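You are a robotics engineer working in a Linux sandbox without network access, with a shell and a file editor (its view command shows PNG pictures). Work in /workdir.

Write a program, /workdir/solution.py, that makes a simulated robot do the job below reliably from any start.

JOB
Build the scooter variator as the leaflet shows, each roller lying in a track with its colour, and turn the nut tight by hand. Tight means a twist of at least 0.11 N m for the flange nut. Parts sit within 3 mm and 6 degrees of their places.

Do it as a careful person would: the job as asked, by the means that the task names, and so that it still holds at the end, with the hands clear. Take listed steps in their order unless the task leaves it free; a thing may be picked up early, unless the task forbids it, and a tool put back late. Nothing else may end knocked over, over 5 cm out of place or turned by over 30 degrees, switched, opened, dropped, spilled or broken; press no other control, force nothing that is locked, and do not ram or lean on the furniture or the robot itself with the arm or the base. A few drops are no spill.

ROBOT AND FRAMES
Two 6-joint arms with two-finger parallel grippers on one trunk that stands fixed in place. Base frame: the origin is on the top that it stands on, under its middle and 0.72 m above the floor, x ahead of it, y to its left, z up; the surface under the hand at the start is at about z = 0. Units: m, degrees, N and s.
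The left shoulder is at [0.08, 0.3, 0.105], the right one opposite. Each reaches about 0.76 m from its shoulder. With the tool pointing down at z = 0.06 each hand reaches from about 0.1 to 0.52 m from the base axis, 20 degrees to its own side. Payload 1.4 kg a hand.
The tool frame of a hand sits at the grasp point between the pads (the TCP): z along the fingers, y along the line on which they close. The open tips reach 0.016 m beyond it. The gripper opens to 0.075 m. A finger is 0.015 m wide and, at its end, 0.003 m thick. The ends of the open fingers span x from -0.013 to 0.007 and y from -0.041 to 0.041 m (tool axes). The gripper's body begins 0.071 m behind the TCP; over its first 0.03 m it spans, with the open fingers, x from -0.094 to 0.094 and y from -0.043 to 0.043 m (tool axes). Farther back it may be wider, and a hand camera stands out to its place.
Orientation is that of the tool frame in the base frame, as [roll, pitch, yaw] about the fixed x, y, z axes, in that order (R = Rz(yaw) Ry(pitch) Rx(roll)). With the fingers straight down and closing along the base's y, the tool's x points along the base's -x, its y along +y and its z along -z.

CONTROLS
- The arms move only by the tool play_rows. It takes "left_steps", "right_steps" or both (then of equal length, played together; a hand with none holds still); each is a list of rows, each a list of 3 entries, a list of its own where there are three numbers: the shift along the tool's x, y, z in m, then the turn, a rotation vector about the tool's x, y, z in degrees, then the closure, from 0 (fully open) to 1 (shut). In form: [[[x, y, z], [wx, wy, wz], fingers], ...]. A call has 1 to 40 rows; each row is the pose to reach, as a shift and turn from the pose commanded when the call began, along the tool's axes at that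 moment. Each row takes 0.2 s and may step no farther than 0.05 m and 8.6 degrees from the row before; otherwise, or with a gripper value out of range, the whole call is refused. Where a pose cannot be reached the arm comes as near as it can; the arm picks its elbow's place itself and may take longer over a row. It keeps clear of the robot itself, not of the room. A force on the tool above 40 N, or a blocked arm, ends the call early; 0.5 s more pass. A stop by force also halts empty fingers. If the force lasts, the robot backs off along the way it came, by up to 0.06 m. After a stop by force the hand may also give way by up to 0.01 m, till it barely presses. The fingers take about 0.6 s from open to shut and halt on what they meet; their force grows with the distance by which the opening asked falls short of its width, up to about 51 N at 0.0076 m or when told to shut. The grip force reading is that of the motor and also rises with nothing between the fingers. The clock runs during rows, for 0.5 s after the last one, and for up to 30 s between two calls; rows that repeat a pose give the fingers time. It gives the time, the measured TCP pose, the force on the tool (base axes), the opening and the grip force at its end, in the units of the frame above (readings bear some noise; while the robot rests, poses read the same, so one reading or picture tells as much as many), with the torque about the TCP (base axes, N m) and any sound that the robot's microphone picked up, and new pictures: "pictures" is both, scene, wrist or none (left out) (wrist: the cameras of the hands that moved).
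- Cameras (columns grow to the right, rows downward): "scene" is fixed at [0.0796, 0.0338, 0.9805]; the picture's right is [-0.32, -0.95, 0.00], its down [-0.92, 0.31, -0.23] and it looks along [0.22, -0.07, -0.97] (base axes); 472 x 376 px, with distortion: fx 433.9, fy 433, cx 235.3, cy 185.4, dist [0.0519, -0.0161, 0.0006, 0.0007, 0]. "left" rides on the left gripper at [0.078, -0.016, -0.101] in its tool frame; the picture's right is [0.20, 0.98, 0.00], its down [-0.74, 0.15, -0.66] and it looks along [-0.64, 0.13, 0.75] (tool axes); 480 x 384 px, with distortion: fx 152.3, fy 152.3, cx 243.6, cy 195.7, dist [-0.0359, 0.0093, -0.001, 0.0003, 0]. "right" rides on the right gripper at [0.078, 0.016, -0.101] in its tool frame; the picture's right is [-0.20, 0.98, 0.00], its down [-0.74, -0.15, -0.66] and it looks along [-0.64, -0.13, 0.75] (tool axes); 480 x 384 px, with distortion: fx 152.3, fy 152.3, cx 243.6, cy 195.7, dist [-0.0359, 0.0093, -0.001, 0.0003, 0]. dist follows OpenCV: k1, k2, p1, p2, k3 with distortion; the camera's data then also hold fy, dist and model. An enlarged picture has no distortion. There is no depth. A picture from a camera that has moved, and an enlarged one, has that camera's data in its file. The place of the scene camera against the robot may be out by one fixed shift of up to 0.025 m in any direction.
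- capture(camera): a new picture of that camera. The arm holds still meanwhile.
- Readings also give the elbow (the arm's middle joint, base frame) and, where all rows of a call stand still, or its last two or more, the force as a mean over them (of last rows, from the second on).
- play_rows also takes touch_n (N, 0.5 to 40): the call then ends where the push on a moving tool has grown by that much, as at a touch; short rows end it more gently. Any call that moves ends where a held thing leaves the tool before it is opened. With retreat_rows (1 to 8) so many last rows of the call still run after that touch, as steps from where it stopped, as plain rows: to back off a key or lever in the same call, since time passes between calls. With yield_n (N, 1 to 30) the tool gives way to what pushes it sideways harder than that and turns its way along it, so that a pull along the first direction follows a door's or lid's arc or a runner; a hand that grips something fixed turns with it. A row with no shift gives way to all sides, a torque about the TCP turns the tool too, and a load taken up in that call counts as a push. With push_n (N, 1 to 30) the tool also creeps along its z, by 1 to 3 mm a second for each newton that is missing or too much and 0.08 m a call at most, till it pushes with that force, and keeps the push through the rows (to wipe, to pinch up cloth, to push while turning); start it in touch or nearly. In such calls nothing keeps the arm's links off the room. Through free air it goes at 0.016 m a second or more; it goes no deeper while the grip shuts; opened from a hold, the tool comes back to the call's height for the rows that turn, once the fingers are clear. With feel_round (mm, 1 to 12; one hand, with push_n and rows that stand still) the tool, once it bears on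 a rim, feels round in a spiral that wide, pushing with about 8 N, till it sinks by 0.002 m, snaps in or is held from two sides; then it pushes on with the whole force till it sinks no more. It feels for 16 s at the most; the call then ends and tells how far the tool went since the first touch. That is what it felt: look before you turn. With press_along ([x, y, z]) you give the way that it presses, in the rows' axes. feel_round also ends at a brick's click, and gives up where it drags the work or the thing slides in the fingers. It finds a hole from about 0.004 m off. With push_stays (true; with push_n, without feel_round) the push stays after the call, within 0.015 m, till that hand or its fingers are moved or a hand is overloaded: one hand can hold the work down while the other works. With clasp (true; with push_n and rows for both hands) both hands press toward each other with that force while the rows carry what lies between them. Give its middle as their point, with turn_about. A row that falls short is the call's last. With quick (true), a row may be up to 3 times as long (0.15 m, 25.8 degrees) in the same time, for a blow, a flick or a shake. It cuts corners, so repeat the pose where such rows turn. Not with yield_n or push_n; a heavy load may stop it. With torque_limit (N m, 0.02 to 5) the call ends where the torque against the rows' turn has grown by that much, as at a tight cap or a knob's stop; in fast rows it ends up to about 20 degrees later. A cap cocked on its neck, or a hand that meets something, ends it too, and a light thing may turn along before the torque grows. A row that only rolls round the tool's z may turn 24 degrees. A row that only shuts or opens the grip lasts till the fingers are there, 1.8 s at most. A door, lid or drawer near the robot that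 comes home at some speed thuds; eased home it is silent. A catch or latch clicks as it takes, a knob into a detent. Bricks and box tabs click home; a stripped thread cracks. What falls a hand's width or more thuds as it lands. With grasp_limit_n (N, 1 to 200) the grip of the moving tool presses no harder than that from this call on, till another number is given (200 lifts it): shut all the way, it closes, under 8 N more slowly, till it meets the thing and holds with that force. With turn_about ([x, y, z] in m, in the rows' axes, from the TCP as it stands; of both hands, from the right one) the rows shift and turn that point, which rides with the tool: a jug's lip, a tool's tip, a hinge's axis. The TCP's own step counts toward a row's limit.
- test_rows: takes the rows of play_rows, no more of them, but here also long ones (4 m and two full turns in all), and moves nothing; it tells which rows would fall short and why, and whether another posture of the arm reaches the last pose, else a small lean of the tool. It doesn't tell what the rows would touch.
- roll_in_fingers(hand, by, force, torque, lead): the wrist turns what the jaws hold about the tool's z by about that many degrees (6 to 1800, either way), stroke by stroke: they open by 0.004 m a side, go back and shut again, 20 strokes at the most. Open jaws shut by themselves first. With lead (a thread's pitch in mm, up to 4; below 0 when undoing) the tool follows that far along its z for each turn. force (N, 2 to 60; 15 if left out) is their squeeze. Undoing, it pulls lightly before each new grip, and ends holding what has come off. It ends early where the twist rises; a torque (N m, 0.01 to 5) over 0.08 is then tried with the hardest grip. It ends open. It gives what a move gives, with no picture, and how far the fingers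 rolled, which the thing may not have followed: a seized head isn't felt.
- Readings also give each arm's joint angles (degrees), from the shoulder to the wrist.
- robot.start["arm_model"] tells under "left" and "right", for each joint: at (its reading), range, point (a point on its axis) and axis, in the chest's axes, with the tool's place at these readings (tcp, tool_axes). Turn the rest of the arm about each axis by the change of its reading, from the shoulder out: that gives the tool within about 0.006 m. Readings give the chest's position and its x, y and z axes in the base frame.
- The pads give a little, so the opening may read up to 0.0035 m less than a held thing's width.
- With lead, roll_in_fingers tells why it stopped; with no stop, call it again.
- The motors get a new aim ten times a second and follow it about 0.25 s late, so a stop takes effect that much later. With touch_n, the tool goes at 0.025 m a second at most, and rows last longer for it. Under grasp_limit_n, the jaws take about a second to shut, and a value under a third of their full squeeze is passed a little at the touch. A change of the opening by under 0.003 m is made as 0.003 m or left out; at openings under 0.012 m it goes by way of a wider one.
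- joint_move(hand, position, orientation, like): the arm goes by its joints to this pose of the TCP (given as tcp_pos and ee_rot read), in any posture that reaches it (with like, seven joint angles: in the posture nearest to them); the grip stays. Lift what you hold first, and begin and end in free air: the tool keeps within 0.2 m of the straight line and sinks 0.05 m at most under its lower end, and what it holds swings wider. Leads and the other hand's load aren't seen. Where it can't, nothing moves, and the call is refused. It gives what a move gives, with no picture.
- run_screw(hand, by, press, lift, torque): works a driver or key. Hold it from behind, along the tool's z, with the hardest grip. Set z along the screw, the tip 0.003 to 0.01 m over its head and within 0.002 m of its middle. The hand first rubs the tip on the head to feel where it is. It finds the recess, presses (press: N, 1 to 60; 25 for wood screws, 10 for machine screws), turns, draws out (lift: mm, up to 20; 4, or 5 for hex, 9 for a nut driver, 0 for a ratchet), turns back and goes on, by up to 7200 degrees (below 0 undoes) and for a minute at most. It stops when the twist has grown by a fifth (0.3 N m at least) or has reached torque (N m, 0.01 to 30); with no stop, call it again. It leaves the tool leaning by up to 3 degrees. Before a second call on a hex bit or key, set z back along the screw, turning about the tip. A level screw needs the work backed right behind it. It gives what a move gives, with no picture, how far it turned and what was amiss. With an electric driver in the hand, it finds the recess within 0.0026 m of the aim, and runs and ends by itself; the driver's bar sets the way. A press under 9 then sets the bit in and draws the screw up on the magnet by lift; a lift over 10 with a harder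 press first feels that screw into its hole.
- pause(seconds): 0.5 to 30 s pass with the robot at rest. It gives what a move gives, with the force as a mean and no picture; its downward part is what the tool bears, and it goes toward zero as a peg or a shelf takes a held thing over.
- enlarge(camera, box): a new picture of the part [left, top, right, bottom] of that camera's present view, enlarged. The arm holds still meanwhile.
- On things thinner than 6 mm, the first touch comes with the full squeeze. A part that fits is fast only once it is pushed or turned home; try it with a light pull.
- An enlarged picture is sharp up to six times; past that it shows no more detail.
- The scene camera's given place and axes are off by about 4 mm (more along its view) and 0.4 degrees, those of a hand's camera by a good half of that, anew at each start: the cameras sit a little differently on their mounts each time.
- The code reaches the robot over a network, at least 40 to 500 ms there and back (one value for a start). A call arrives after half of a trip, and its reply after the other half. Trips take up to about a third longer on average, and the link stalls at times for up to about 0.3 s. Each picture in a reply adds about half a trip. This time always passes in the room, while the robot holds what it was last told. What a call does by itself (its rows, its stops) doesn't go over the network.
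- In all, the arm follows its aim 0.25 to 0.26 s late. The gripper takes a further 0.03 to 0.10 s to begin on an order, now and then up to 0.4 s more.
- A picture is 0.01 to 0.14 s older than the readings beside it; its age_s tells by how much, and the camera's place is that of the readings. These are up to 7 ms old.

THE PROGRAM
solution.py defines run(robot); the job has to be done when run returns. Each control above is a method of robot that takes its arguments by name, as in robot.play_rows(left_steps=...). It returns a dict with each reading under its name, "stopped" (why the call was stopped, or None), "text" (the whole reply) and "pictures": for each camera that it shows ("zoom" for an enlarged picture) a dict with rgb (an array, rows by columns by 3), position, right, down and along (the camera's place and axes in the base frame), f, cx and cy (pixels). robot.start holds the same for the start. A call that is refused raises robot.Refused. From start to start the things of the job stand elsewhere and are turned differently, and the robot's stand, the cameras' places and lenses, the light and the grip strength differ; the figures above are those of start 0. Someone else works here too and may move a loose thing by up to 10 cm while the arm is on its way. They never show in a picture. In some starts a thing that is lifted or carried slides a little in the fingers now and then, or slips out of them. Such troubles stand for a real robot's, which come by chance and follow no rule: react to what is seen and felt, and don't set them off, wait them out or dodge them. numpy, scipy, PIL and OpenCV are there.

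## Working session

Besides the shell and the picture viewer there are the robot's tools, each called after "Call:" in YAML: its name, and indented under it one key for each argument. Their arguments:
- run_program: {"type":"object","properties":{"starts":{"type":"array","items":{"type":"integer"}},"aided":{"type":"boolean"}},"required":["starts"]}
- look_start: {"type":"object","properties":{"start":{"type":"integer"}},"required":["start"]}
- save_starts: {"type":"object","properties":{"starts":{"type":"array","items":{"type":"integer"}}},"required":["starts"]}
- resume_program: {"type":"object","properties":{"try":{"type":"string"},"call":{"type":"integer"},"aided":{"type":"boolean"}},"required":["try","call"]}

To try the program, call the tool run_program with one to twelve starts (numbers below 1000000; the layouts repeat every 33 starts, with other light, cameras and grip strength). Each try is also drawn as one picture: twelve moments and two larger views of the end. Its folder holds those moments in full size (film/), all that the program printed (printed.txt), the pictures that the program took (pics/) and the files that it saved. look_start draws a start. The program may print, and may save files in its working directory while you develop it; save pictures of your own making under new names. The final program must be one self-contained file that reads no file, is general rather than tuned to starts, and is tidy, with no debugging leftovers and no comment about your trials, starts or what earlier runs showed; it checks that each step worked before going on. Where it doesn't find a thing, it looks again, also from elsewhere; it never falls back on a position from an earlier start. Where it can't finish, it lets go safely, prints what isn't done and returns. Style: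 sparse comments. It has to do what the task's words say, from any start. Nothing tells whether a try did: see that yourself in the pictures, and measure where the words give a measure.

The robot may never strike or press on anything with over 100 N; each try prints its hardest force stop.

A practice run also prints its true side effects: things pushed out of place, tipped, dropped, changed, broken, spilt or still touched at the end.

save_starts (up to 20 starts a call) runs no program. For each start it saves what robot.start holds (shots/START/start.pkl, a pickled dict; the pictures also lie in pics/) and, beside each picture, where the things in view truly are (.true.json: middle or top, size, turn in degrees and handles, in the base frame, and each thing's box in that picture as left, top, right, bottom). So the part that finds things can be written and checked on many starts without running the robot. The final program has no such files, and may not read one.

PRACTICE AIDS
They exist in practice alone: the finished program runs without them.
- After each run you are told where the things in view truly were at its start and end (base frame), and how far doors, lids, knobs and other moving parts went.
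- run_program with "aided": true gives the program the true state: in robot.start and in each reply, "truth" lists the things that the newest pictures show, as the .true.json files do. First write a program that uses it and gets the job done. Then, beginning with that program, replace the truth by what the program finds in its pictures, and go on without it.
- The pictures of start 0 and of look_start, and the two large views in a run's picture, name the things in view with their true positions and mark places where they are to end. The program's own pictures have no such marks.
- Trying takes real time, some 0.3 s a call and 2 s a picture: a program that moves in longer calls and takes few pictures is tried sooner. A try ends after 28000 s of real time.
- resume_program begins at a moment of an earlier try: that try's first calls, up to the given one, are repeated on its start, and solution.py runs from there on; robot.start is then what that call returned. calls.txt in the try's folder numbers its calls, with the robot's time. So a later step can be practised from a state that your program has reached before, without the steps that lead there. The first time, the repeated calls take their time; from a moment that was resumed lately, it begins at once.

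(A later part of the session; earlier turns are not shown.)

View /workdir/view/y.png

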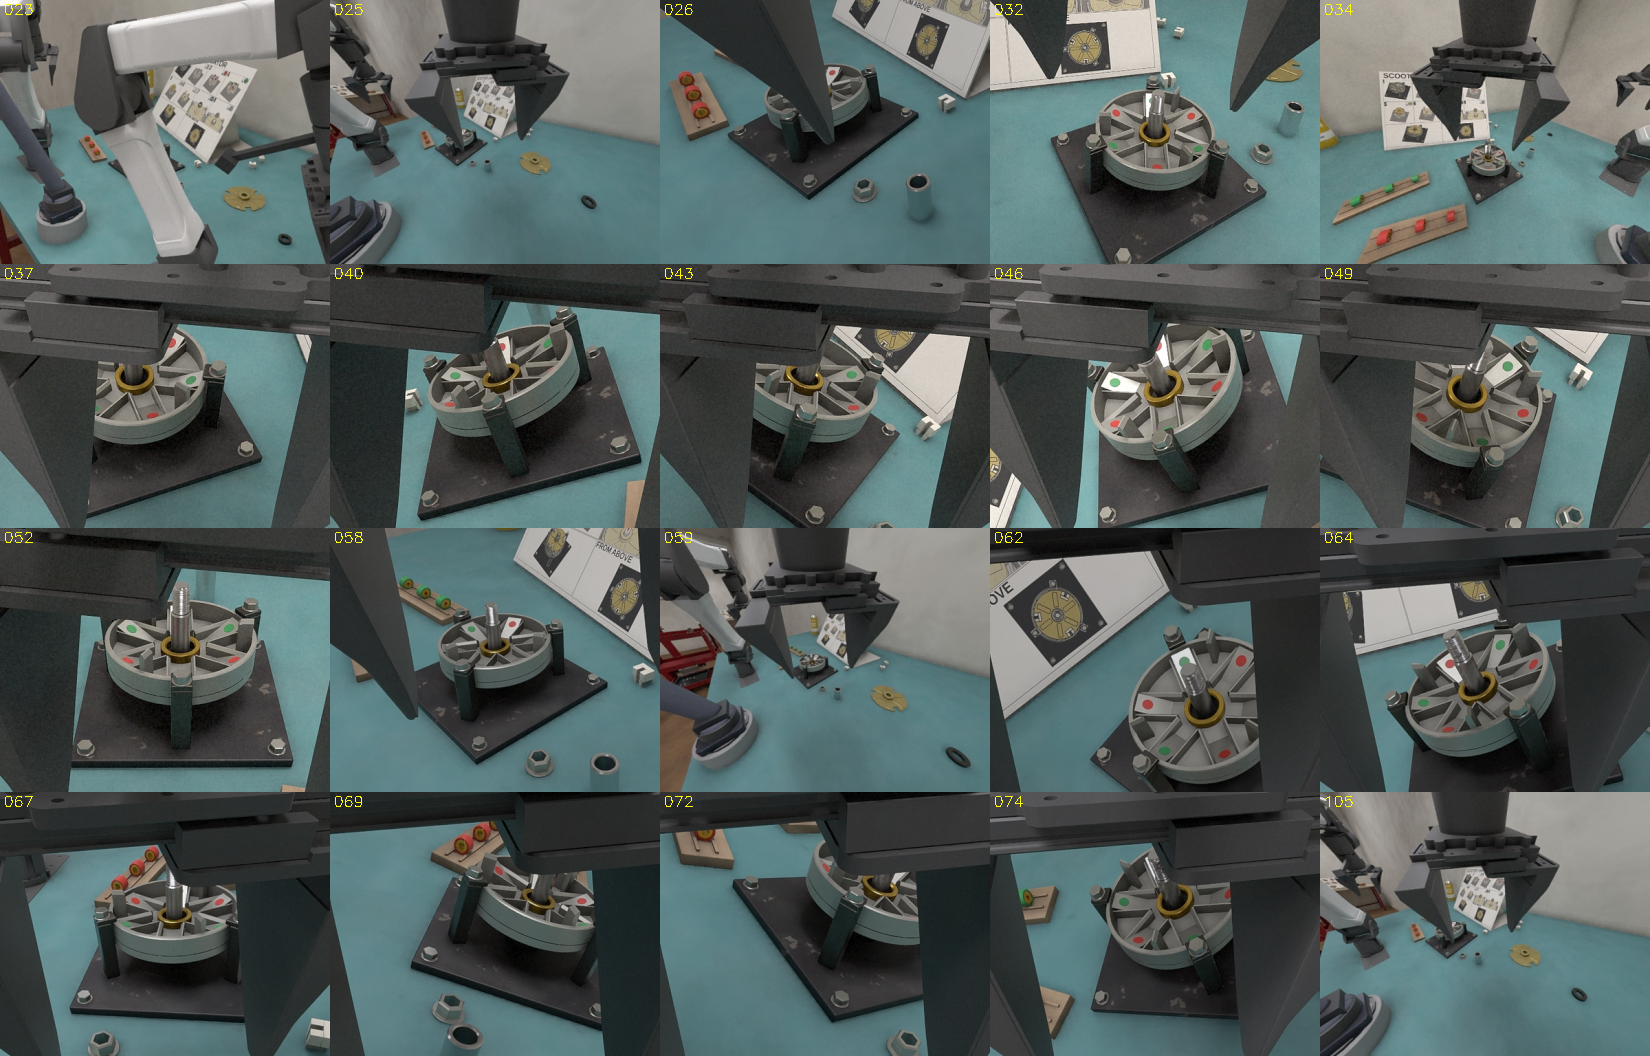

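```bash
cd /workdir && ls && cat src/50_survey.py
```

```text
dev
exp
mk.sh
mkr.sh
old
pics
runs
shots
solution.py
src
start0
view


# ---------------------------------------------------------------- finding things

CELL = 0.002
CHART_HEIGHT = 0.008
GRID = np.insert(np.mgrid[-0.16:0.8:CELL, -0.86:0.8:CELL].transpose(1, 2, 0), 2, CHART_HEIGHT, -1)


def tint(rgb):
    logs = np.log(rgb + 6)
    return np.stack([logs[..., 0] - logs[..., 1], logs[..., 2] - logs[..., 1]], -1)


def redness(rgb):
    return np.clip((tint(rgb)[..., 0] - 0.55) / 0.3, 0, 1)


def greenness(rgb):
    return np.clip((-tint(rgb).max(-1) - 0.22) / 0.2, 0, 1)


def brassiness(rgb):
    return np.clip((-tint(rgb)[..., 1] - 0.25) / 0.2, 0, 1) * (1 - greenness(rgb)) * (1 - redness(rgb))


def shows_colour(picture, kind, T):
    """Whether a roller at T has its colour; any other part passes."""
    rgb = picture.colours(apply(T, 0.85 * kind.shape.points))
    return kind not in ROLLERS or (redness if kind is RED else greenness)(rgb).mean() > 0.25


def blurred(image, sigma):
    return cv2.GaussianBlur(image.astype(np.float32), (0, 0), sigma / CELL)


class Chart:
    """A picture laid flat on the table, with how unlike the table each cell is.

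    It adds to the tally of the tints that its camera has seen; the commonest is the table's."""

    def __init__(self, picture, camera, tally):
        self.eye = camera[:3, 3]
        seen, steep = apply(inverse(camera), GRID), unit(self.eye - GRID)[..., 2] > 0.3
        self.valid = picture.inside(picture.project(seen)) & (seen[..., 2] > 0.03) & steep
        self.rgb = picture.colours(seen)
        tints, level = tint(self.rgb), np.log(self.rgb.mean(-1) + 6)
        middle = self.valid & (GRID[..., 0] > 0) & (GRID[..., 0] < 0.5) & (np.abs(GRID[..., 1]) < 0.6)
        coloured = tints[middle & (norm(tints) > 0.15)]
        tally += cv2.blur(np.histogram2d(*coloured.T, tally.shape, [(-1.5, 1.5)] * 2)[0], (3, 3))
        usual = (np.array(np.unravel_index(tally.argmax(), tally.shape)) + 0.5) * 3 / tally.shape - 1.5
        odd = np.clip((norm(tints - usual) / max(norm(usual), 0.3) - 0.35) / 0.35, 0, 1)
        table = self.valid * (1 - odd)
        darker = blurred(level * table, 0.02) / (blurred(table, 0.02) + 1e-6) - level
        self.odd = np.maximum(odd, np.clip((darker - 0.25) / 0.3, 0, 1))

    def spots(self, image, size, least):
        """Places where a blob of about that radius stands out, the clearest first."""
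        near, far = (blurred(image * self.valid, k * size) / (blurred(self.valid, k * size) + 1e-6) for k in (0.6, 1.6))
        response = (near - far) * self.valid
        peaks = (response > least) & (response >= cv2.dilate(response, np.ones((2 * int(size / CELL) + 1,) * 2)))
        return GRID[peaks][np.argsort(-response[peaks])]

    def table_around(self, spot, radius):
        """The share of a circle round the spot that shows bare table."""
        return 1 - np.nan_to_num(self.at(self.odd, spot + polygon(radius, 16, 0)), nan=0.5).mean()

    def at(self, image, points):
        """Values where the camera sees these points; NaN where it doesn't."""
        points = self.eye + (points - self.eye) * (CHART_HEIGHT - self.eye[2]) / (points[..., 2:] - self.eye[2])
        cells = np.round((points - GRID[0, 0]) / CELL).astype(int)
        i, j = (cells[..., k].clip(0, GRID.shape[k] - 1) for k in (0, 1))
        return np.where(self.valid[i, j], image[i, j], np.nan)


class Survey:
    """Finds the fixture, the leaflet and the loose parts, and keeps the calibration up to date."""

    def __init__(self, robot):
        self.calibration = Calibration()
        self.arms = [Arm(robot, side, self.calibration) for side in ("left", "right")]
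        self.scene = SceneCamera(robot, self.calibration)
        self.slot = self.calibration.enrol(np.array([0.05, 0.05, 0.3]))
        self.room, self.first_fixture, self.charts, self.wide = Room(self.arms), None, [], []
        self.dots, self.bare, self.absent = np.zeros(len(TRACKS)), np.zeros(GRID.shape[:2], bool), []
        self.active, self.goal, self.scene_placed = self.arms[0], pose(), False

    def fixture(self, state=None):
        x, y, yaw = (self.calibration.state if state is None else state)[self.slot]
        return self.first_fixture @ shift(x, y) @ turn(Z, yaw / DEG)

    def hidden(self, eye, points):
        """Which points lie behind something that is known, but for loose parts."""
        start = eye.camera()[:3, 3]
        rays = points[:, None] + np.linspace(0, 1, 150)[:, None] ** 2 * (start - points[:, None])
        solids = self.room.robot(eye) + self.room.things(loose=False)
        return np.min([s.distance(rays).min(1) for s in solids], 0) < 0.002

    def learn_fixture(self, eye, fit):
        self.calibration.learn(lambda state: inverse(eye.camera(state)) @ self.fixture(state), fit, eye.NOISE)
        self.room.fixture = self.fixture()

    def built_blockers(self, seen, but=None):
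        return [(part.kind.shape, seen @ part.pose, 0.7 * MM) for part in self.room.built if part.kind is not but]

    def find_fixture(self, eye):
        chart = Chart(eye.capture(), eye.camera(), eye.tints)
        spots = chart.spots(chart.odd, 0.07, 0.2)
        spots = np.array([eye.onto(spot, 0.025) for spot in spots if 0.1 < spot[0] < 0.6]).reshape(-1, 3)
        for spot in spots[~self.hidden(eye, spots)][:4]:
            picture = eye.zoom(spot, 0.13)
            fit = eye.locate(picture, FIXTURE, [shift(*spot[:2]) @ spins(5)], 0.04, tries=6)
            if fit and fit.share > 0.5 and fit.count > 300:
                self.first_fixture = fit.place
                self.learn_fixture(eye, fit)
                return True
        return False

    def find_leaflet(self):
        """Sets the leaflet's lower edge and sides where paper meets table in all charts."""
        def rim(inset):
            up = turn(Y, LEAFLET_LEAN)[:3, 2]
            front = [y * Y + inset * (up if inset > 0 else X) for y in np.linspace(-0.2, 0.2, 14)]
            sides = [side * (0.21 - inset) * Y + s * up for side in (-1, 1) for s in np.linspace(0.01, 0.2, 7)]
            return np.array(front + sides)

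        def scores(places, inset):
            T = pose(at=places * [1, 1, 0]) @ turn(Z, places[:, 2])
            paper, table = apply(T, rim(inset)), apply(T, rim(-inset))
            return sum(np.nansum(chart.at(chart.odd, paper) - chart.at(chart.odd, table), 1) for chart in self.charts)

        best = np.array([0.52, 0, 0])
        coarse, fine = [(0.18, 0.012), (0.6, 0.012), (30, 3)], [(0.016, 0.002), (0.03, 0.003), (4, 1)]
        for inset, spans in (0.014, coarse), (0.005, fine):
            places = best + np.stack(np.meshgrid(*[np.arange(-a, a + b / 2, b) for a, b in spans]), -1).reshape(-1, 3)
            total = scores(places, inset)
            best = places[total > total.max() - 0.5]
            best = best[norm((best - best[0]) * [1, 1, 0]) < 0.03].mean(0)
        if total.max() > 10:
            self.room.leaflet = shift(*best[:2]) @ turn(Z, best[2])

    def missing(self):
        known = [part.kind for part in self.room.loose + self.room.built]
        return [kind for kind, count in STOCK.items() if known.count(kind) < count]

    @staticmethod
    def lying_at(eye, spot, kind, levels, tipped=True):
        """A part's poses in each of its lies, on tops of these heights, on the line of sight through a spot."""
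        return [shift(*eye.onto(spot, level + apply(lie[0], kind.middle)[2])[:2], level) @ lie
                for level in levels for lie in kind.lies[:None if tipped else 1]]

    def identify(self, eye, picture, spot, kinds, levels, tipped=True):
        """The part that shows best at a spot, or None."""
        best = 0, None
        for kind in kinds:
            lies = self.lying_at(eye, spot, kind, levels, tipped)
            fit = eye.locate(picture, kind.shape, lies, 0.008 + kind.radius / 2)
            if fit and fit.share > 0.5: dbg('ident', eye.name, kind.name, '%.2f' % fit.share, 'contrast %.2f' % picture.contrast(kind.shape, fit.pose), 'tilt', kind.tilt(fit.place).round(), apply(fit.place, kind.middle) * 1e3)
            if fit and fit.merit > best[0]:
                strict = 0.1 * (kind.tilt(fit.place) > 45)
                contrast = picture.contrast(kind.shape, fit.pose) + max(0, fit.share - 0.8)
                if fit.share > 0.56 + strict and contrast > (0.6 if kind is SLEEVE else 0.74) + strict:
                    best = fit.merit, Part(kind, fit.place)
        return best[1]

    def book(self, part):
        """Notes a part that was missing, unless a closer look has found none there."""
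        rivals = self.room.loose + [other for other in self.absent if other.kind is part.kind]
        if part.kind in self.missing() and all(norm(part.middle() - other.middle()) > 0.011 for other in rivals):
            self.room.loose.append(part)
            if part.kind in ROLLERS and abs(part.heights().min() - GROOVE) < 1 * MM:
                self.room.strips.append(Solid(part.pose, -19, -6.5, half=(22, 30)))

    def forget(self, part):
        """Strikes a part and what lies close to it off the books, to be looked for anew."""
        self.absent.append(part)
        self.room.loose = [other for other in self.room.loose if norm(other.middle() - part.middle()) > 0.08]
        self.room.strips = [strip for strip in self.room.strips if strip.distance(part.middle()) > 0.06]

    def find_parts(self, eye, chart, tipped):
        for image, size, kinds in [(redness(chart.rgb), 0.01, [RED]), (greenness(chart.rgb), 0.01, [GREEN]),
                                   (brassiness(chart.rgb), 0.045, [PLATE]),
                                   (chart.odd, 0.01, [SLEEVE, PIECE, SPACER, NUT])]:
            spots, misses = chart.spots(image, size, 0.255), 0
            distances = np.min([norm((spots - arm.base[:3, 3])[:, :2]) for arm in self.arms], 0)
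            spots = spots[(distances < 0.62) & (spots[:, 0] > -0.04) & (spots[:, 0] < 0.56)]
            for spot in spots[~self.hidden(eye, spots)]:
                wanted = [kind for kind in kinds if kind in self.missing()]
                if not wanted or misses >= 6:
                    break
                known = [s for part in self.room.loose for s in part.solids()] + self.room.strips * (len(kinds) > 1)
                ray = np.array([eye.onto(spot, z) for z in np.arange(0.002, 0.04, 0.004)])
                if any(s.distance(ray).min() < 0.004 for s in known) or chart.table_around(spot, size + 0.035) < 0.3:
                    continue
                clear = chart.table_around(spot, 1.8 * size) > 0.4
                level = GROOVE if kinds[0] in ROLLERS and not clear else 0
                picture = eye.zoom(spot, kinds[0].radius + 0.022)
                part = self.identify(eye, picture, spot, wanted, [level], tipped and (clear or level))
                misses += part is None
                if part:
                    self.book(part)

    def travel(self, arm, q):
        for other in self.arms:
            if other is not arm:
                self.park(other)
        self.active, self.goal = arm, arm.linkage().tool(q)
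        arm.follow(self.room.route(arm, q))

    def reached(self, arm, q):
        """Travels if it can, and tells whether it did."""
        with suppress(Setback):
            self.travel(arm, q)
            return True
        return False

    def park(self, arm):
        if np.abs(arm.aim - arm.rest).max() > 1:
            arm.follow(self.room.route(arm, arm.rest))
            arm.anchor()

    def overview(self):
        for arm in self.arms:
            self.park(arm)
        return self.scene

    def lookouts(self):
        """Brings the hand cameras to one place after another from which they overlook the table."""
        for swings in (-45, 0, -85, 55), (-20, -65, 25):
            for arm in self.arms[::-1]:
                for swing in swings:
                    if self.reached(arm, np.r_[swing * arm.outward, LOOKOUT, 0, 0]):
                        yield arm

    def sight_fixture(self, eye, picture):
        """The fixture's pose as this picture shows it, or None."""
        T, covariance = self.calibration.expect(lambda state: inverse(eye.camera(state)) @ self.fixture(state))
        carry = adjoint(inverse(T))
        covariance = 4 * (covariance + carry @ eye.NOISE @ carry.T)
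        blockers, reach = eye.blockers(), 1.5 * np.sqrt(np.trace(covariance[:3, :3]))
        for _, start, _ in search(picture, FIXTURE, [T], reach, blockers + self.built_blockers(T)):
            fit = Fit([picture], FIXTURE, start, T, covariance, blockers + self.built_blockers(start), reach=7)
            if fit.share > 0.5 and fit.count > 40:
                self.learn_fixture(eye, fit)
                if not self.room.built:
                    rgb = picture.colours(apply(fit.pose @ turn(Z, TRACKS), [[44 * MM, 0, 51 * MM]])[:, 0])
                    self.dots += redness(rgb) - greenness(rgb)
                return eye.camera() @ fit.pose
        return None

    def viewpoints(self, arm, target, distances, down):
        """Postures on the near side from which the camera has the target that far down its picture."""
        linkage = arm.linkage()
        turns = spins(20)[:, None, None] @ DOWN @ turn(Y, [-30, -15, 0, 15])[:, None] @ turn(X, [-20, 0, 20])
        sight = apply(linkage.mount, unit(np.array([0, down, 1])) * np.array(distances)[:, None])
        q = linkage.joints((shift(*target) @ turns.reshape(-1, 1, 4, 4) @ pose(at=-sight)).reshape(-1, 4, 4))
        q = q[leeway(q) > 6]
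        tools = linkage.tool(q)
        q = q[(tools[:, 0, 3] < target[0] + 0.02) & (tools[:, 2, 3] > 0.09)]
        return q[self.room.gaps(arm, q, OPEN, parked=True).min(0) > 0.035] if len(q) else q

    def calibrate(self, arm):
        """Looks at the fixture from postures that differ as much as they can."""
        middle = apply(self.fixture(), 0.03 * Z)
        swing = np.clip(heading(middle - arm.base[:3, 3]), -85, 85)
        taken, seen = [np.r_[swing, LOOKOUT, 0, 0]], 0
        for _ in range(7):
            if self.reached(arm, taken[-1]):
                seen += self.sight_fixture(arm, arm.zoom(middle, 0.13 if len(taken) == 1 else 0.1)) is not None
                if len(taken) == 1:
                    self.wide.append((arm.capture(), arm, arm.q))
            q = self.viewpoints(arm, middle, [0.17, 0.22, 0.3, 0.38], 0.3)
            if not len(q):
                break
            taken.append(q[norm((q[:, None] - taken) * [1, 1, 1, 1, 1, 0.5]).min(1).argmax()])
        return seen

    def begin(self):
        for arm in self.arms:
            arm.anchor()
            arm.follow([self.room.raised(arm, arm.q, 0.02), np.r_[arm.q[0], LOOKOUT, 0, 0]])
            for swing in 0, -25, 25, -50:
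                arm.follow([np.r_[swing * arm.outward, LOOKOUT, 0, 0]])
                if arm.measure_fingers():
                    break
            else:
                raise Trouble(f"the {arm.name} camera doesn't show its fingers")
        self.scene_placed = self.find_fixture(self.overview())
        if not (self.scene_placed or any(self.find_fixture(eye) for eye in self.lookouts())):
            raise Trouble("the fixture was not found")
        if not sum(self.calibrate(arm) for arm in self.arms):
            raise Trouble("the hand cameras don't see the fixture")
        for picture, arm, q in self.wide:
            self.charts.append(Chart(picture, arm.linkage().tool(q) @ arm.linkage().mount, arm.tints))
        self.find_leaflet()
        self.scene_placed = self.scene_placed or any(self.place_scene() for _ in self.lookouts())
        self.look_over(tipped=False)
        self.look_further(tipped=False)

    def place_scene(self):
        """Learns where the scene camera is, unless the fixture is hidden from it."""
        middle = apply(self.fixture(), 0.03 * Z)
        if self.hidden(self.scene, middle[None])[0]:
            return False
        return self.sight_fixture(self.scene, self.scene.zoom(middle, 0.13)) is not None

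    def look_over(self, tipped=True):
        if self.scene_placed:
            self.look_round(self.overview(), tipped)

    def look_round(self, eye, tipped=True):
        """Forgets the parts whose places show bare table, and looks for all that are missing."""
        chart = Chart(eye.capture(), eye.camera(), eye.tints)
        bare = chart.valid & (chart.odd < 0.3)
        if eye is self.scene:
            self.bare = np.where(chart.valid, bare, self.bare)
            self.room.loose = [part for part in self.room.loose if chart.table_around(part.middle(), 0.008) < 0.9]
        else:
            self.bare |= bare
        if self.room.leaflet is None:
            self.charts.append(chart)
            self.find_leaflet()
        self.find_parts(eye, chart, tipped)

    def look_further(self, tipped=True):
        eyes = self.lookouts()
        while self.missing() and (eye := next(eyes, None)):
            self.look_round(eye, tipped)
```

```bash
cd /workdir && cat src/70_job.py && cat mk.sh && ls runs | tail -20
```

```text
# ---------------------------------------------------------------- the job

NUT_HOME = 82 * MM


class Builder(Handler):
    def next_kind(self):
        built = [part.kind for part in self.room.built]
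        return next((kind for kind, count in STOCK.items() if built.count(kind) < count), None)

    def vacant(self, kind, seats):
        alike = ROLLERS if kind in ROLLERS else [kind]
        taken = [part.pose[:3, 3] for part in self.room.built if part.kind in alike]
        return flat([seat for seat in seats if all(norm(seat[:3, 3] - place) > 0.012 for place in taken)])

    def seats(self, kind):
        if kind not in ROLLERS:
            return self.vacant(kind, SEATS[kind])
        reddest = TRACK_SEATS[np.argsort(-self.dots)]
        return self.vacant(kind, reddest[:3] if kind is RED else reddest[3:])

    def seat_costs(self, arm, kind, holds):
        """The free seats in all their symmetries, and the cost of each with each grasp."""
        seats = flat(self.seats(kind)[:, None] @ kind.symmetries)
        tools = shift(z=kind.drop) @ self.fixture() @ seats[:, None] @ holds
        costs = self.room.costs(arm, tools, kind.grips[0].width + 0.005, kind.rise)
        if kind in (RED, GREEN, PIECE):
            sight = apply(inverse(self.fixture()) @ tools, np.linspace(TIP, arm.mount[:3, 3], 30)[:16])
            costs += 1.5 * (upright(0, 95, 6).distance(sight).min(-1) < 0.008)
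        return seats, costs

    def direct(self, part, onward):
        """The best way straight to a seat; onward gives each arm's costs at the seat by grasp."""
        grip = part.kind.grips[0]
        tools = part.pose @ grip.holds
        costs = np.array([onward[arm] + self.table_costs(arm, tools, grip.width, part) for arm in self.arms])
        side, hold = np.unravel_index(costs.argmin(), costs.shape)
        return Way(costs.min(), self.arms[side], part, grip.width, grip.holds[hold])

    def relay(self, part, onward):
        """The best way to a stop on the table, where the part lies better for taking it anew."""
        kind, ways, later = part.kind, [], {}
        for arm in self.arms:
            for grip in kind.grips:
                costs = self.table_costs(arm, part.pose @ grip.holds, grip.width, part)
                if np.isfinite(costs).any():
                    ways += self.stops(arm, part, grip.width, grip.holds, costs)
        best = Way(np.inf, None, part, 0, None)
        self.room.loose.remove(part)
        for way in sorted(ways, key=lambda way: way.cost):
            if way.cost + 1.5 > best.cost:
                break
            if kind.tilt(way.stop) < 45:
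                yaw = 15 * round(heading(way.stop[:3, 1]) / 15 - 6) * (not kind.axis[2])
                key = (*apply(way.stop, kind.middle)[:2].round(3), yaw)
                if key not in later:
                    later[key] = self.direct(Part(kind, shift(*key[:2]) @ turn(Z, yaw) @ kind.lies[0][0]), onward).cost
                way.cost += later[key]
            best = cheapest([best, way])
        self.room.loose.append(part)
        return best

    def plan(self, kind):
        parts = [part for part in self.room.loose if part.kind is kind]
        if not parts:
            self.absent = []
            raise Setback(f"no {kind.name} is to be seen")
        parts = list(filter(self.in_fixture, parts)) or parts
        onward = {arm: self.seat_costs(arm, kind, kind.grips[0].holds)[1].min(0) for arm in self.arms}
        way = cheapest(self.direct(part, onward) for part in parts)
        for part in parts:
            if way.cost > 7 and way.stop is None:
                way = cheapest([way, self.relay(part, onward)])
        if np.isinf(way.cost):
            for part in parts:
                self.forget(part)
            raise Setback(f"the {kind.name} is out of reach")
        dbg('plan', kind.name, '%.1f' % way.cost, way.arm.name, 'lean', lean(way.part.pose @ way.hold).round(), 'tilt', kind.tilt(way.part.pose).round(), *(['RELAY', way.stop[:2, 3], kind.tilt(way.stop).round(), lean(way.stop @ way.hold).round()] if way.stop is not None else []))
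        return way

    def look_at_fixture(self, arm):
        fixture = self.sight_fixture(arm, arm.zoom(apply(self.fixture(), 0.055 * Z), 0.08))
        if fixture is None:
            raise Setback("the fixture can't be made out")
        return fixture

    def line_up(self, arm, seat, bias):
        """Brings the held part just over its seat, bias off along the view. Gives the tool's pose in the seat."""
        kind = arm.load.kind
        for attempt in range(4):
            self.sight_load(arm)
            goal, held = self.look_at_fixture(arm) @ seat, arm.load.pose
            goal = goal @ turn(kind.axis, between(goal, arm.tool() @ held)[3:] @ kind.axis / DEG)
            tool = shift(*bias * unit((goal - arm.camera())[:3, 3] * [1, 1, 0])) @ goal @ inverse(held)
            foot, above = held[:3, 3], shift(z=kind.mouth + 0.003) @ tool
            miss = arm.miss(above, foot)[0]
            dbg('aim', kind.name, miss * 1e3, between(above, arm.tool())[3:] / DEG, arm.q.round())
            if attempt and norm(miss[:2]) < 0.7 * MM and norm(between(above, arm.tool())[3:]) < 1.5 * DEG:
                break
            arm.glide(above)
            arm.settle(above, foot, 0.4 * MM)
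        if norm(arm.miss(above, foot)[0][:2]) > 1.5 * MM:
            raise Setback(f"the {kind.name} doesn't line up with its seat")
        return tool

    def insert(self, arm):
        """Brings the held part into a seat and gives that seat."""
        kind = arm.load.kind
        seats, costs = self.seat_costs(arm, kind, inverse(arm.load.pose)[None])
        if np.isinf(costs.min()):
            raise Setback(f"the {kind.name} can't reach its seat as it is held")
        seat = seats[costs.argmin()]
        over = shift(z=kind.drop + kind.rise)
        self.travel(arm, arm.linkage().joints(over @ self.fixture() @ seat @ inverse(arm.load.pose)))
        for bias, lag in (0, 18), (0, 24), (1.2, 30), (-1.2, 30), (2.4, 30), (-2.4, 30):
            tool = self.line_up(arm, seat, bias * MM)
            foot = arm.load.pose[:3, 3]
            short = arm.lower(shift(z=max(kind.drop, kind.mouth - 0.006)) @ tool, foot)
            dbg('entered', kind.name, '%.1f' % (short * 1e3), *[m * 1e3 for m in arm.miss(tool, foot)])
            if short < 4 * MM:
                short = arm.press(shift(z=kind.drop or -0.003) @ tool, foot, lag * MM)
                dbg('lowered', kind.name, '%.1f' % (short * 1e3), *[m * 1e3 for m in arm.miss(tool, foot)])
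                if short < (2 if kind.drop else 5.5) * MM:
                    return min(self.seats(kind), key=lambda plain: norm((plain - seat)[:3, 3]))
            dbg('BLOCKED', kind.name, bias)
            arm.glide(over @ tool)
        raise Setback(f"the {kind.name} doesn't go into its seat")

    def sight_seated(self, arm, kind, seat):
        """The fixture's pose as the camera shows it, and the pose in it of the part at its seat or over it."""
        fixture = self.look_at_fixture(arm)
        seen = inverse(arm.camera()) @ fixture
        blockers = arm.blockers() + [(FIXTURE, seen, 0.3 * MM)] + self.built_blockers(seen, but=NUT)
        picture = arm.zoom(apply(fixture @ seat, kind.middle * (0.8 if kind is NUT else 2)), kind.radius + 0.012)
        if kind in ROLLERS:
            starts, doubt = seat @ pose(at=[(x * MM, 0, 0) for x in (-2, 0, 2)]), spread([2, 0.7, 0.5], 3)
        else:
            heights = pose(at=np.arange(-9 if kind is NUT else -3, 16, 1.5)[:, None] * MM * Z)
            starts = flat(heights[:, None] @ seat @ (kind.lies[0] if kind in (PLATE, NUT) else pose()))
            doubt = spread([0.4, 0.4, 2.5], [2, 2, 6])
        found = search(picture, kind.shape, seen @ starts, 0.001, blockers)[:3]
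        fits = [Fit([picture], kind.shape, T, T, doubt, blockers) for _, _, T in found]
        fit = max(fits, key=lambda f: f.merit, default=None)
        if fit: dbg('seated', kind.name, round(fit.share, 2), fit.count, mmdeg(between(seat, inverse(seen) @ fit.pose)), (inverse(seen) @ fit.pose)[:3, 3] * 1e3, 'tilt %.1f' % kind.tilt(inverse(seen) @ fit.pose))
        # The bare shaft has some of the sleeve's edges.
        if not (fit and fit.share > (0.68 if kind is SLEEVE else 0.55) and shows_colour(picture, kind, fit.pose)):
            raise Setback(f"the {kind.name} doesn't show in its seat")
        return fixture, inverse(seen) @ fit.pose

    def overlook(self, count):
        """Gives the active hand's camera, then brings one after another to a new view of the fixture."""
        middle = apply(self.fixture(), 0.055 * Z)
        taken = [self.active.camera()[:3, 3]]
        if norm((apply(self.active.tool(), TIP) - middle)[:2]) < 0.06:
            yield self.active
        for _ in range(count):
            views = [(eye, q) for eye in self.arms for q in self.viewpoints(eye, middle, [0.2, 0.24], -0.45)]
            if not views:
                return
            places = np.array([(eye.linkage().tool(q) @ eye.mount)[:3, 3] for eye, q in views])
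            novelty = norm(places[:, None] - taken).min(1).clip(0, 0.15)
            best = (novelty - np.abs(norm((places - middle)[:, :2]) - 0.1)).argmax()
            taken.append(places[best])
            if self.reached(*views[best]):
                yield self.active

    def read_dots(self):
        eyes = self.overlook(6)
        while not (self.dots > 1).sum() == (self.dots < -1).sum() == 3:
            eye = next(eyes, None)
            if eye is None:
                raise Trouble("the colours of the tracks can't be told")
            self.sight_fixture(eye, eye.zoom(apply(self.fixture(), 0.055 * Z), 0.08))

    def inspect(self, kind, seats):
        """Notes a part that shows at one of these seats: as built if some view has it home, else as loose."""
        astray = []
        for eye in self.overlook(3):
            for seat in seats:
                with suppress(Setback):
                    fixture, T = self.sight_seated(eye, kind, seat)
                    off = T[:3, 3] - seat[:3, 3]
                    own = norm(self.seats(kind)[:, :3, 3] - seat[:3, 3]).min() < 1 * MM
                    down = off[2] < (4 if kind is NUT else 2.2) * MM
                    if own and down and norm(off[:2]) < 4 * MM and kind.tilt(T) < 6:
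                        self.room.built.append(Part(kind, seat))
                        return True
                    dbg('NOT HOME')
                    astray.append(Part(kind, fixture @ T))
        self.room.loose += astray[:1]
        return bool(astray)

    def rummage(self, kind):
        """Notes a part that has fallen onto the work or the base plate, if several views agree on how it lies."""
        views = []
        for eye in self.overlook(4):
            with suppress(Setback):
                fixture = self.look_at_fixture(eye)
                picture = eye.zoom(apply(fixture, 0.04 * Z), 0.1)
                views.append(View(picture, inverse(eye.camera()) @ fixture, eye.blockers()))
        if len(views) < 2:
            return
        top = PLATE_TOP if any(part.kind is PLATE for part in self.room.built) else RIB_TOP
        spots, steps, found = lattice(2, 0.034), lattice(8, 0.002), []
        spots[:, 2] = np.where(norm(spots) < 0.06, top, BASE_TOP)
        solids = self.room.things(loose=False)
        for T in flat(pose(at=spots)[:, None] @ np.concatenate(kind.lies)):
            scores = sum(view.support(kind.shape, T, steps) for view in views)
            T = shift(*steps[scores.argmax()]) @ T
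            points = apply(self.fixture() @ T, kind.shape.points)
            if min(solid.distance(points).min() for solid in solids) > -0.004:
                found.append((scores.max(), T))
        blockers = [(FIXTURE, pose(), -1 * MM)] + self.built_blockers(pose())
        found.sort(key=lambda f: -f[0])
        fits = [Fit(views, kind.shape, T, T, spread(3, 10), blockers) for _, T in found[:12]]
        fit = max(fits, key=lambda fit: fit.merit, default=None)
        dbg('rummage', '%.2f' % fit.share, fit.count, apply(self.fixture() @ fit.pose, kind.middle) * 1e3, kind.tilt(fit.pose))
        if fit and fit.share > 0.47:
            self.room.loose.append(Part(kind, self.fixture() @ fit.pose))

    def install(self, kind):
        """Takes a part one step on: to its seat, or to where it can be taken better."""
        way = self.plan(kind)
        if not self.pick(way):
            return
        checkpoint(self)
        if way.stop is not None:
            return self.set_down(way.arm, way.stop)
        seat = self.insert(way.arm)
        self.release(way.arm, min(kind.rise, 0.03))
        if not self.inspect(kind, [seat]):
            raise Setback(f"the {kind.name} doesn't show in its seat")

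    def choose_stroke(self, height, yaw):
        """The arm, its grasp with the nut at yaw 0, and the yaws at which a stroke begins and ends."""
        options, holds = [], NUT.grips[0].holds[::6]
        for sweep in 120, 60:
            yaws = yaw + np.arange(0, 360, 60)[:, None] - np.arange(-5, sweep + 6, (sweep + 10) / 4)
            tools = self.fixture() @ shift(z=height) @ turn(Z, yaws)[:, :, None] @ holds
            for arm in self.arms:
                costs = self.room.costs(arm, tools, 0.03, 0.015, skip=self.room.built[-1]) + lean(tools) / 25
                costs = costs.max(1) + 120 / sweep
                i, j = np.unravel_index(costs.argmin(), costs.shape)
                options.append((costs.min(), arm, holds[j], yaw + 60 * i, yaw + 60 * i - sweep))
        best = min(options, key=lambda option: option[0])
        dbg('stroke', [round(o[0], 1) for o in options], best[1].name, lean(best[2]), best[3:])
        if np.isinf(best[0]):
            raise Trouble("no arm has room to turn the nut")
        return best[1:]

    def sight_nut(self, arm):
        fixture, T = self.sight_seated(arm, NUT, SEATS[NUT][0])
        return fixture, T[2, 3], heading(T[:3, 0])

    def tighten(self):
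        fixture, height, yaw = self.sight_nut(self.active)
        arm, hold, begin, end = self.choose_stroke(height, yaw)

        def postures(yaws, lift=0.0):
            return arm.linkage().joints(fixture @ shift(z=height + lift) @ turn(Z, yaws) @ hold)

        arm.grip(0.03)
        self.travel(arm, postures(begin, 0.015))
        at, snug = begin, False
        for _ in range(60):
            fixture, height, yaw = self.sight_nut(arm)
            if snug and height < NUT_HOME:
                return arm.glide(shift(z=0.015) @ arm.tool())
            yaw = begin + wrap(yaw - begin, 60)
            if leeway(postures(yaw)) < 0:
                yaw -= 60
            arm.play(postures(np.linspace(at, yaw, 9)[1:], 1 * MM))
            arm.settle(arm.linkage().tool(postures(yaw)), TIP, 0.8 * MM)
            arm.grip(0.006)
            reply = arm.play(postures(np.linspace(yaw, end, 31)[1:], -3 * MM), torque_limit=0.25)
            at = yaw + wrap(heading((inverse(fixture) @ arm.tool() @ inverse(hold))[:3, 0]) - yaw + 60) - 60
            dbg('stroke', arm.opening, arm.twist, at, end)
            if reply["stopped"]:
                for extra in np.arange(2, 25, 1.5):
                    arm.play([postures(at - extra)] * 2)
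                    dbg('twist', extra, arm.twist, arm.q[5], arm.aim[5] - arm.q[5])
                    snug = arm.twist > 0.35
                    if snug:
                        break
            arm.glide(shift(z=1 * MM) @ arm.tool())
            arm.grip(0.03)
        raise Trouble("the nut doesn't get tight")

    def recover(self):
        """Empties the hands and finds out anew where everything is."""
        self.room.failures.append(self.goal)
        for arm in self.arms:
            self.let_go(arm)
        if self.next_kind() is None:
            self.room.built.pop()
        kind = self.next_kind()
        self.room.loose = [part for part in self.room.loose if not self.in_fixture(part)]
        self.look_over()
        if kind in self.missing():
            self.inspect(kind, self.vacant(kind, TRACK_SEATS if kind in ROLLERS else SEATS[kind]))
        if self.next_kind() in self.missing():
            self.rummage(self.next_kind())
        if self.next_kind() in self.missing():
            self.look_further()

    def build(self):
        unsure, setbacks = False, 0
        for _ in range(120):
            try:
                if unsure:
                    self.recover()
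                unsure, kind = False, self.next_kind()
                checkpoint(self)
                if kind is None:
                    return self.tighten()
                self.install(kind)
            except Setback as setback:
                print("Setback:", setback)
                dbg('SETBACK', setback, 'call', NCALL[0], 'tip', apply(self.active.tool(), TIP) * 1e3, 'fixture', self.fixture()[:2, 3] * 1e3)
                unsure, setbacks = True, setbacks + 1
                if setbacks > 25:
                    raise
        raise Trouble("the parts keep lying wrong")

    def undone(self):
        built = [part.kind for part in self.room.built]
        left = {kind.name: count - built.count(kind) for kind, count in STOCK.items()}
        return [f"fit {count} x {name}" for name, count in left.items() if count] + ["tighten the nut"]

    def withdraw(self):
        """Leaves the hands empty and clear of the work."""
        for step in self.let_go, self.let_go, self.let_go, self.park:
            for arm in self.arms:
                try:
                    step(arm)
                except (Trouble, arm.robot.Refused) as trouble:
                    print("Setback:", trouble)
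                    self.room.failures.append(self.goal)


def run(robot):
    builder = Builder(robot)
    try:
        builder.begin()
        dbg('dots', builder.dots, [k.name for k in builder.missing()])
        builder.read_dots()
        builder.build()
        print("The variator is built and its nut is tight.")
    except (Trouble, robot.Refused) as trouble:
        print(f"Stopped: {trouble}. Not done:", ", ".join(builder.undone()))
    finally:
        builder.withdraw()
    dbg('DONE')
#!/bin/bash
cd /workdir; cat src/*.py dev/wrap.py "$@" > solution.py; python -c "import ast;ast.parse(open('/workdir/solution.py').read())"
063_start563
064_start572
064_start573
064_start596
064_start629
065_start573
066_start629
067_start596
068_start574
068_start575
068_start576
068_start577
068_start578
068_start579
068_start580
068_start581
068_start582
068_start583
068_start584
068_start662
```

```bash
cd /workdir && ./mk.sh && cat runs/068_start580/printed.txt && head -60 runs/068_start580/calls.txt && cat src/33_eye.py && cat dev/wrap.py
```

```text
Stopped: the colours of the tracks can't be told. Not done: fit 1 x sleeve, fit 3 x red roller, fit 3 x green roller, fit 1 x ramp plate, fit 3 x slide piece, fit 1 x spacer, fit 1 x nut, tighten the nut
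1 1.0 s joint_move
2 3.5 s play_rows
3 4.6 s play_rows
4 6.1 s play_rows
5 6.5 s enlarge
6 8.3 s play_rows
7 8.8 s enlarge
8 10.2 s joint_move
9 12.5 s play_rows
10 13.6 s play_rows
11 15.2 s play_rows
12 15.5 s enlarge
13 17.4 s play_rows
14 17.8 s enlarge
15 20.9 s play_rows
16 22.0 s joint_move
17 24.8 s play_rows
18 25.9 s joint_move
19 26.3 s capture
20 30.6 s play_rows
21 31.1 s capture
22 32.0 s enlarge
23 39.0 s play_rows
24 40.1 s joint_move
25 43.8 s play_rows
26 44.3 s enlarge
27 45.4 s capture
28 49.7 s play_rows
29 50.1 s enlarge
30 56.2 s play_rows
31 56.7 s enlarge
32 61.8 s play_rows
33 62.3 s enlarge
34 67.8 s play_rows
35 68.2 s enlarge
36 73.2 s play_rows
37 73.6 s enlarge
38 78.3 s play_rows
39 78.7 s enlarge
40 84.8 s play_rows
41 85.9 s joint_move
42 90.0 s play_rows
43 90.4 s enlarge
44 91.5 s capture
45 95.6 s play_rows
46 96.0 s enlarge
47 98.8 s play_rows
48 99.2 s enlarge
49 103.5 s play_rows
50 104.0 s enlarge
51 106.2 s play_rows
52 106.7 s enlarge
53 109.6 s play_rows
54 110.0 s enlarge
55 113.5 s play_rows
56 113.8 s enlarge
57 117.8 s play_rows
58 120.2 s play_rows
59 123.6 s play_rows
60 128.4 s play_rows


# ---------------------------------------------------------------- cameras

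class Eye:
    """A camera whose true pose the calibration learns."""
    NOISE = spread(0.35, 0.1)

    def __init__(self, robot, name, calibration):
        self.robot, self.name, self.calibration = robot, name, calibration
        self.lens = Picture(robot.start["pictures"][name])
        self.gains, self.tints = self.lens.balance(), np.zeros((60, 60))

    def blockers(self):
        return []

    def capture(self):
        return Picture(self.robot.capture(camera=self.name)["pictures"][self.name], self.gains)

    def zoom(self, point, radius):
        seen, size = apply(inverse(self.camera()), point), self.lens.size
        half = size / 2 * np.clip(radius * norm(seen) / seen[2] ** 2 * self.lens.focal[1] / (size[1] / 2), 1 / 6, 1)
        centre = np.clip(self.lens.project(seen), half, size - half)
        box = np.round([centre - half, centre + half]).astype(int).ravel().tolist()
        return Picture(self.robot.enlarge(camera=self.name, box=box)["pictures"]["zoom"], self.gains)

    def onto(self, point, height):
        """Where the line of sight through a point meets that height."""
        eye = self.camera()[:3, 3]
        return eye + (point - eye) * (height - eye[2]) / (point[2] - eye[2])

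    def doubt(self, T):
        """How unsure the camera's own pose makes a thing at T."""
        seen, covariance = self.calibration.expect(lambda state: inverse(self.camera(state)) @ T)
        carry = adjoint(inverse(seen))
        return covariance + carry @ self.NOISE @ carry.T

    def locate(self, picture, shape, groups, reach, tries=2, free=False):
        """Fits a shape near the likeliest poses of each group; unless free, at their height and tilt.

        Gives the best fit, with its place in the base frame."""
        camera, blockers, middle = self.camera(), self.blockers(), shape.points.mean(0)
        slack = spread([10, 10, 6], 12) if free else spread([10, 10, 0.3], [0.3, 0.3, 10])

        def levelled(seen, start):
            T = camera @ seen
            rot = turn(Z, rotvec(T @ inverse(start))[2] / DEG) @ pose(start[:3, :3])
            return shift(*self.onto(apply(T, middle), apply(start, middle)[2]) - apply(rot, middle)) @ rot

        fits, found = [], []
        for poses in groups:
            found += search(picture, shape, inverse(camera) @ poses, reach, blockers)[:tries]
        for _, seen, start in found:
            start = camera @ start
            for _, seen, _ in search(picture, shape, [inverse(camera) @ levelled(seen, start)], reach / 2, blockers):
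                T = levelled(seen, start)
                carry, seen = adjoint(pose(T[:3, :3].T)), inverse(camera) @ T
                fit = Fit([picture], shape, seen, seen, self.doubt(T) + carry @ slack @ carry.T, blockers)
                fit.place = camera @ fit.pose if free else levelled(fit.pose, start)
                fits.append(fit)
        return max(fits, key=lambda fit: fit.merit, default=None)


class SceneCamera(Eye):
    NOISE = spread(1, 0.05)

    def __init__(self, robot, calibration):
        super().__init__(robot, "scene", calibration)
        self.slot = calibration.enrol(np.r_[[12 * MM] * 3, [0.4 * DEG] * 3])

    def camera(self, state=None):
        return self.lens.stated @ motion((self.calibration.state if state is None else state)[self.slot])


# ======== development only
import pickle, time, os
np.set_printoptions(precision=2, suppress=True, linewidth=170)
_Fit = Fit.__init__
FITS = []
def _overlay(pic, shape, T, bl, label):
    if isinstance(pic, View): pic, T, bl = pic.picture, pic.seen @ T, pic.blockers
    P, N = pic.outline(shape, T, bl)
    im = ((pic.rgb / 255).clip(0, 1) ** .7 * 255).astype(np.uint8)
    if len(P):
        uv = pic.project(apply(T, P)); _, o, w = pic.match(shape, T, bl, 1.5)
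        for p, oo, ww in zip(uv, o, w):
            cv2.circle(im, tuple(np.round(p * 16).astype(int)), 9, (255, 255, 0) if ww > .1 and abs(oo) < 1 else (255, 0, 255), -1, cv2.LINE_AA, 4)
    im = np.ascontiguousarray(im[::-1, ::-1]); cv2.putText(im, label, (3, 14), 0, .5, (255, 255, 255), 1)
    return im
def _init(self, pictures, shape, start, prior, covariance, blockers=(), reach=6):
    _Fit(self, pictures, shape, start, prior, covariance, blockers, reach)
    name = next((k.name for k in STOCK if k.shape is shape), 'fixture' if shape is FIXTURE else 'other')
    self.n = len(FITS); FITS.append(name)
    os.makedirs('fits', exist_ok=True)
    cv2.imwrite(f'fits/{self.n:03d}.jpg', _overlay(pictures[0], shape, self.pose, blockers, f'{self.n} {name} {self.share:.2f} {self.count}')[..., ::-1])
    LOG.append(f'fit {self.n} {name} share {self.share:.2f} n {self.count} moved {between(prior, self.pose) * np.r_[[1e3] * 3, [1 / DEG] * 3]}')
Fit.__init__ = _init
class _Log(list):
    def append(self, s):
        with open('log.txt', 'a') as f: f.write(s + '\n')
LOG = _Log()
def dbg(*a): LOG.append(' '.join(str(x) for x in a))
def mmdeg(s): return np.asarray(s) * np.r_[[1e3] * 3, [1 / DEG] * 3]
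NCALL = [0]
class _P(pickle.Pickler):
    def persistent_id(self, o):
        if isinstance(o, _Robot): return 'robot'
        if isinstance(o, Kind): return o.name
        if isinstance(o, (Chart, Picture)) and getattr(o, 'keep', 0) == 0 and isinstance(o, Chart): return 'none'
    def reducer_override(self, o):
        if type(o).__name__ in globals() and type(o) is globals()[type(o).__name__] and hasattr(o, '__dict__') and not isinstance(o, (type, Rotation)):
            d = {k: v for k, v in o.__dict__.items() if k not in ('wide', 'channels', 'rgb', 'slopes')}
            return dict, ({'__cls': type(o).__name__},), None, None, iter(d.items())
        return NotImplemented
def restore(blob, robot):
    import io
    class U(pickle.Unpickler):
        def persistent_load(self, n): return robot if n == 'robot' else None if n == 'none' else next(k for k in STOCK if k.name == n)
    memo = {}
    def back(o):
        if isinstance(o, dict) and '__cls' in o:
            if id(o) not in memo:
                memo[id(o)] = n = object.__new__(globals()[o['__cls']]); n.__dict__.update({k: back(v) for k, v in o.items() if k != '__cls'})
            return memo[id(o)]
        if isinstance(o, (list, tuple)):
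            if id(o) not in memo: memo[id(o)] = type(o)(back(v) for v in o)
            return memo[id(o)]
        return o
    raw = U(io.BytesIO(blob)).load()
    return back(raw)
def checkpoint(builder):
    os.makedirs('ck', exist_ok=True)
    with open(f'ck/{NCALL[0]}.pkl', 'wb') as f: _P(f).dump(builder)
    dbg('CHECK calls', NCALL[0], 'built', len(builder.room.built), 'cpu', round(time.process_time()))
class _Robot:
    def __init__(self, robot): self._r = robot; self.start = robot.start; self.Refused = robot.Refused
    def __getattr__(self, name):
        f = getattr(self._r, name)
        def call(**k):
            r = f(**k); NCALL[0] += 1
            if r.get('stopped') or 'sound' in str(list(r)) or name == 'roll_in_fingers': dbg('CALL', NCALL[0], name, r.get('stopped'), '|', r['text'][:200 + 900 * (name == 'roll_in_fingers')].replace('\n', ' '), [(a, b) for a, b in r.items() if 'sound' in a])
            return r
        return call
_run = run
def run(robot):
    try: _run(_Robot(robot))
    except Exception as e:
        import traceback; dbg(traceback.format_exc()); print('FAILED', repr(e)); robot.pause(seconds=3); robot.capture(camera='scene')
```

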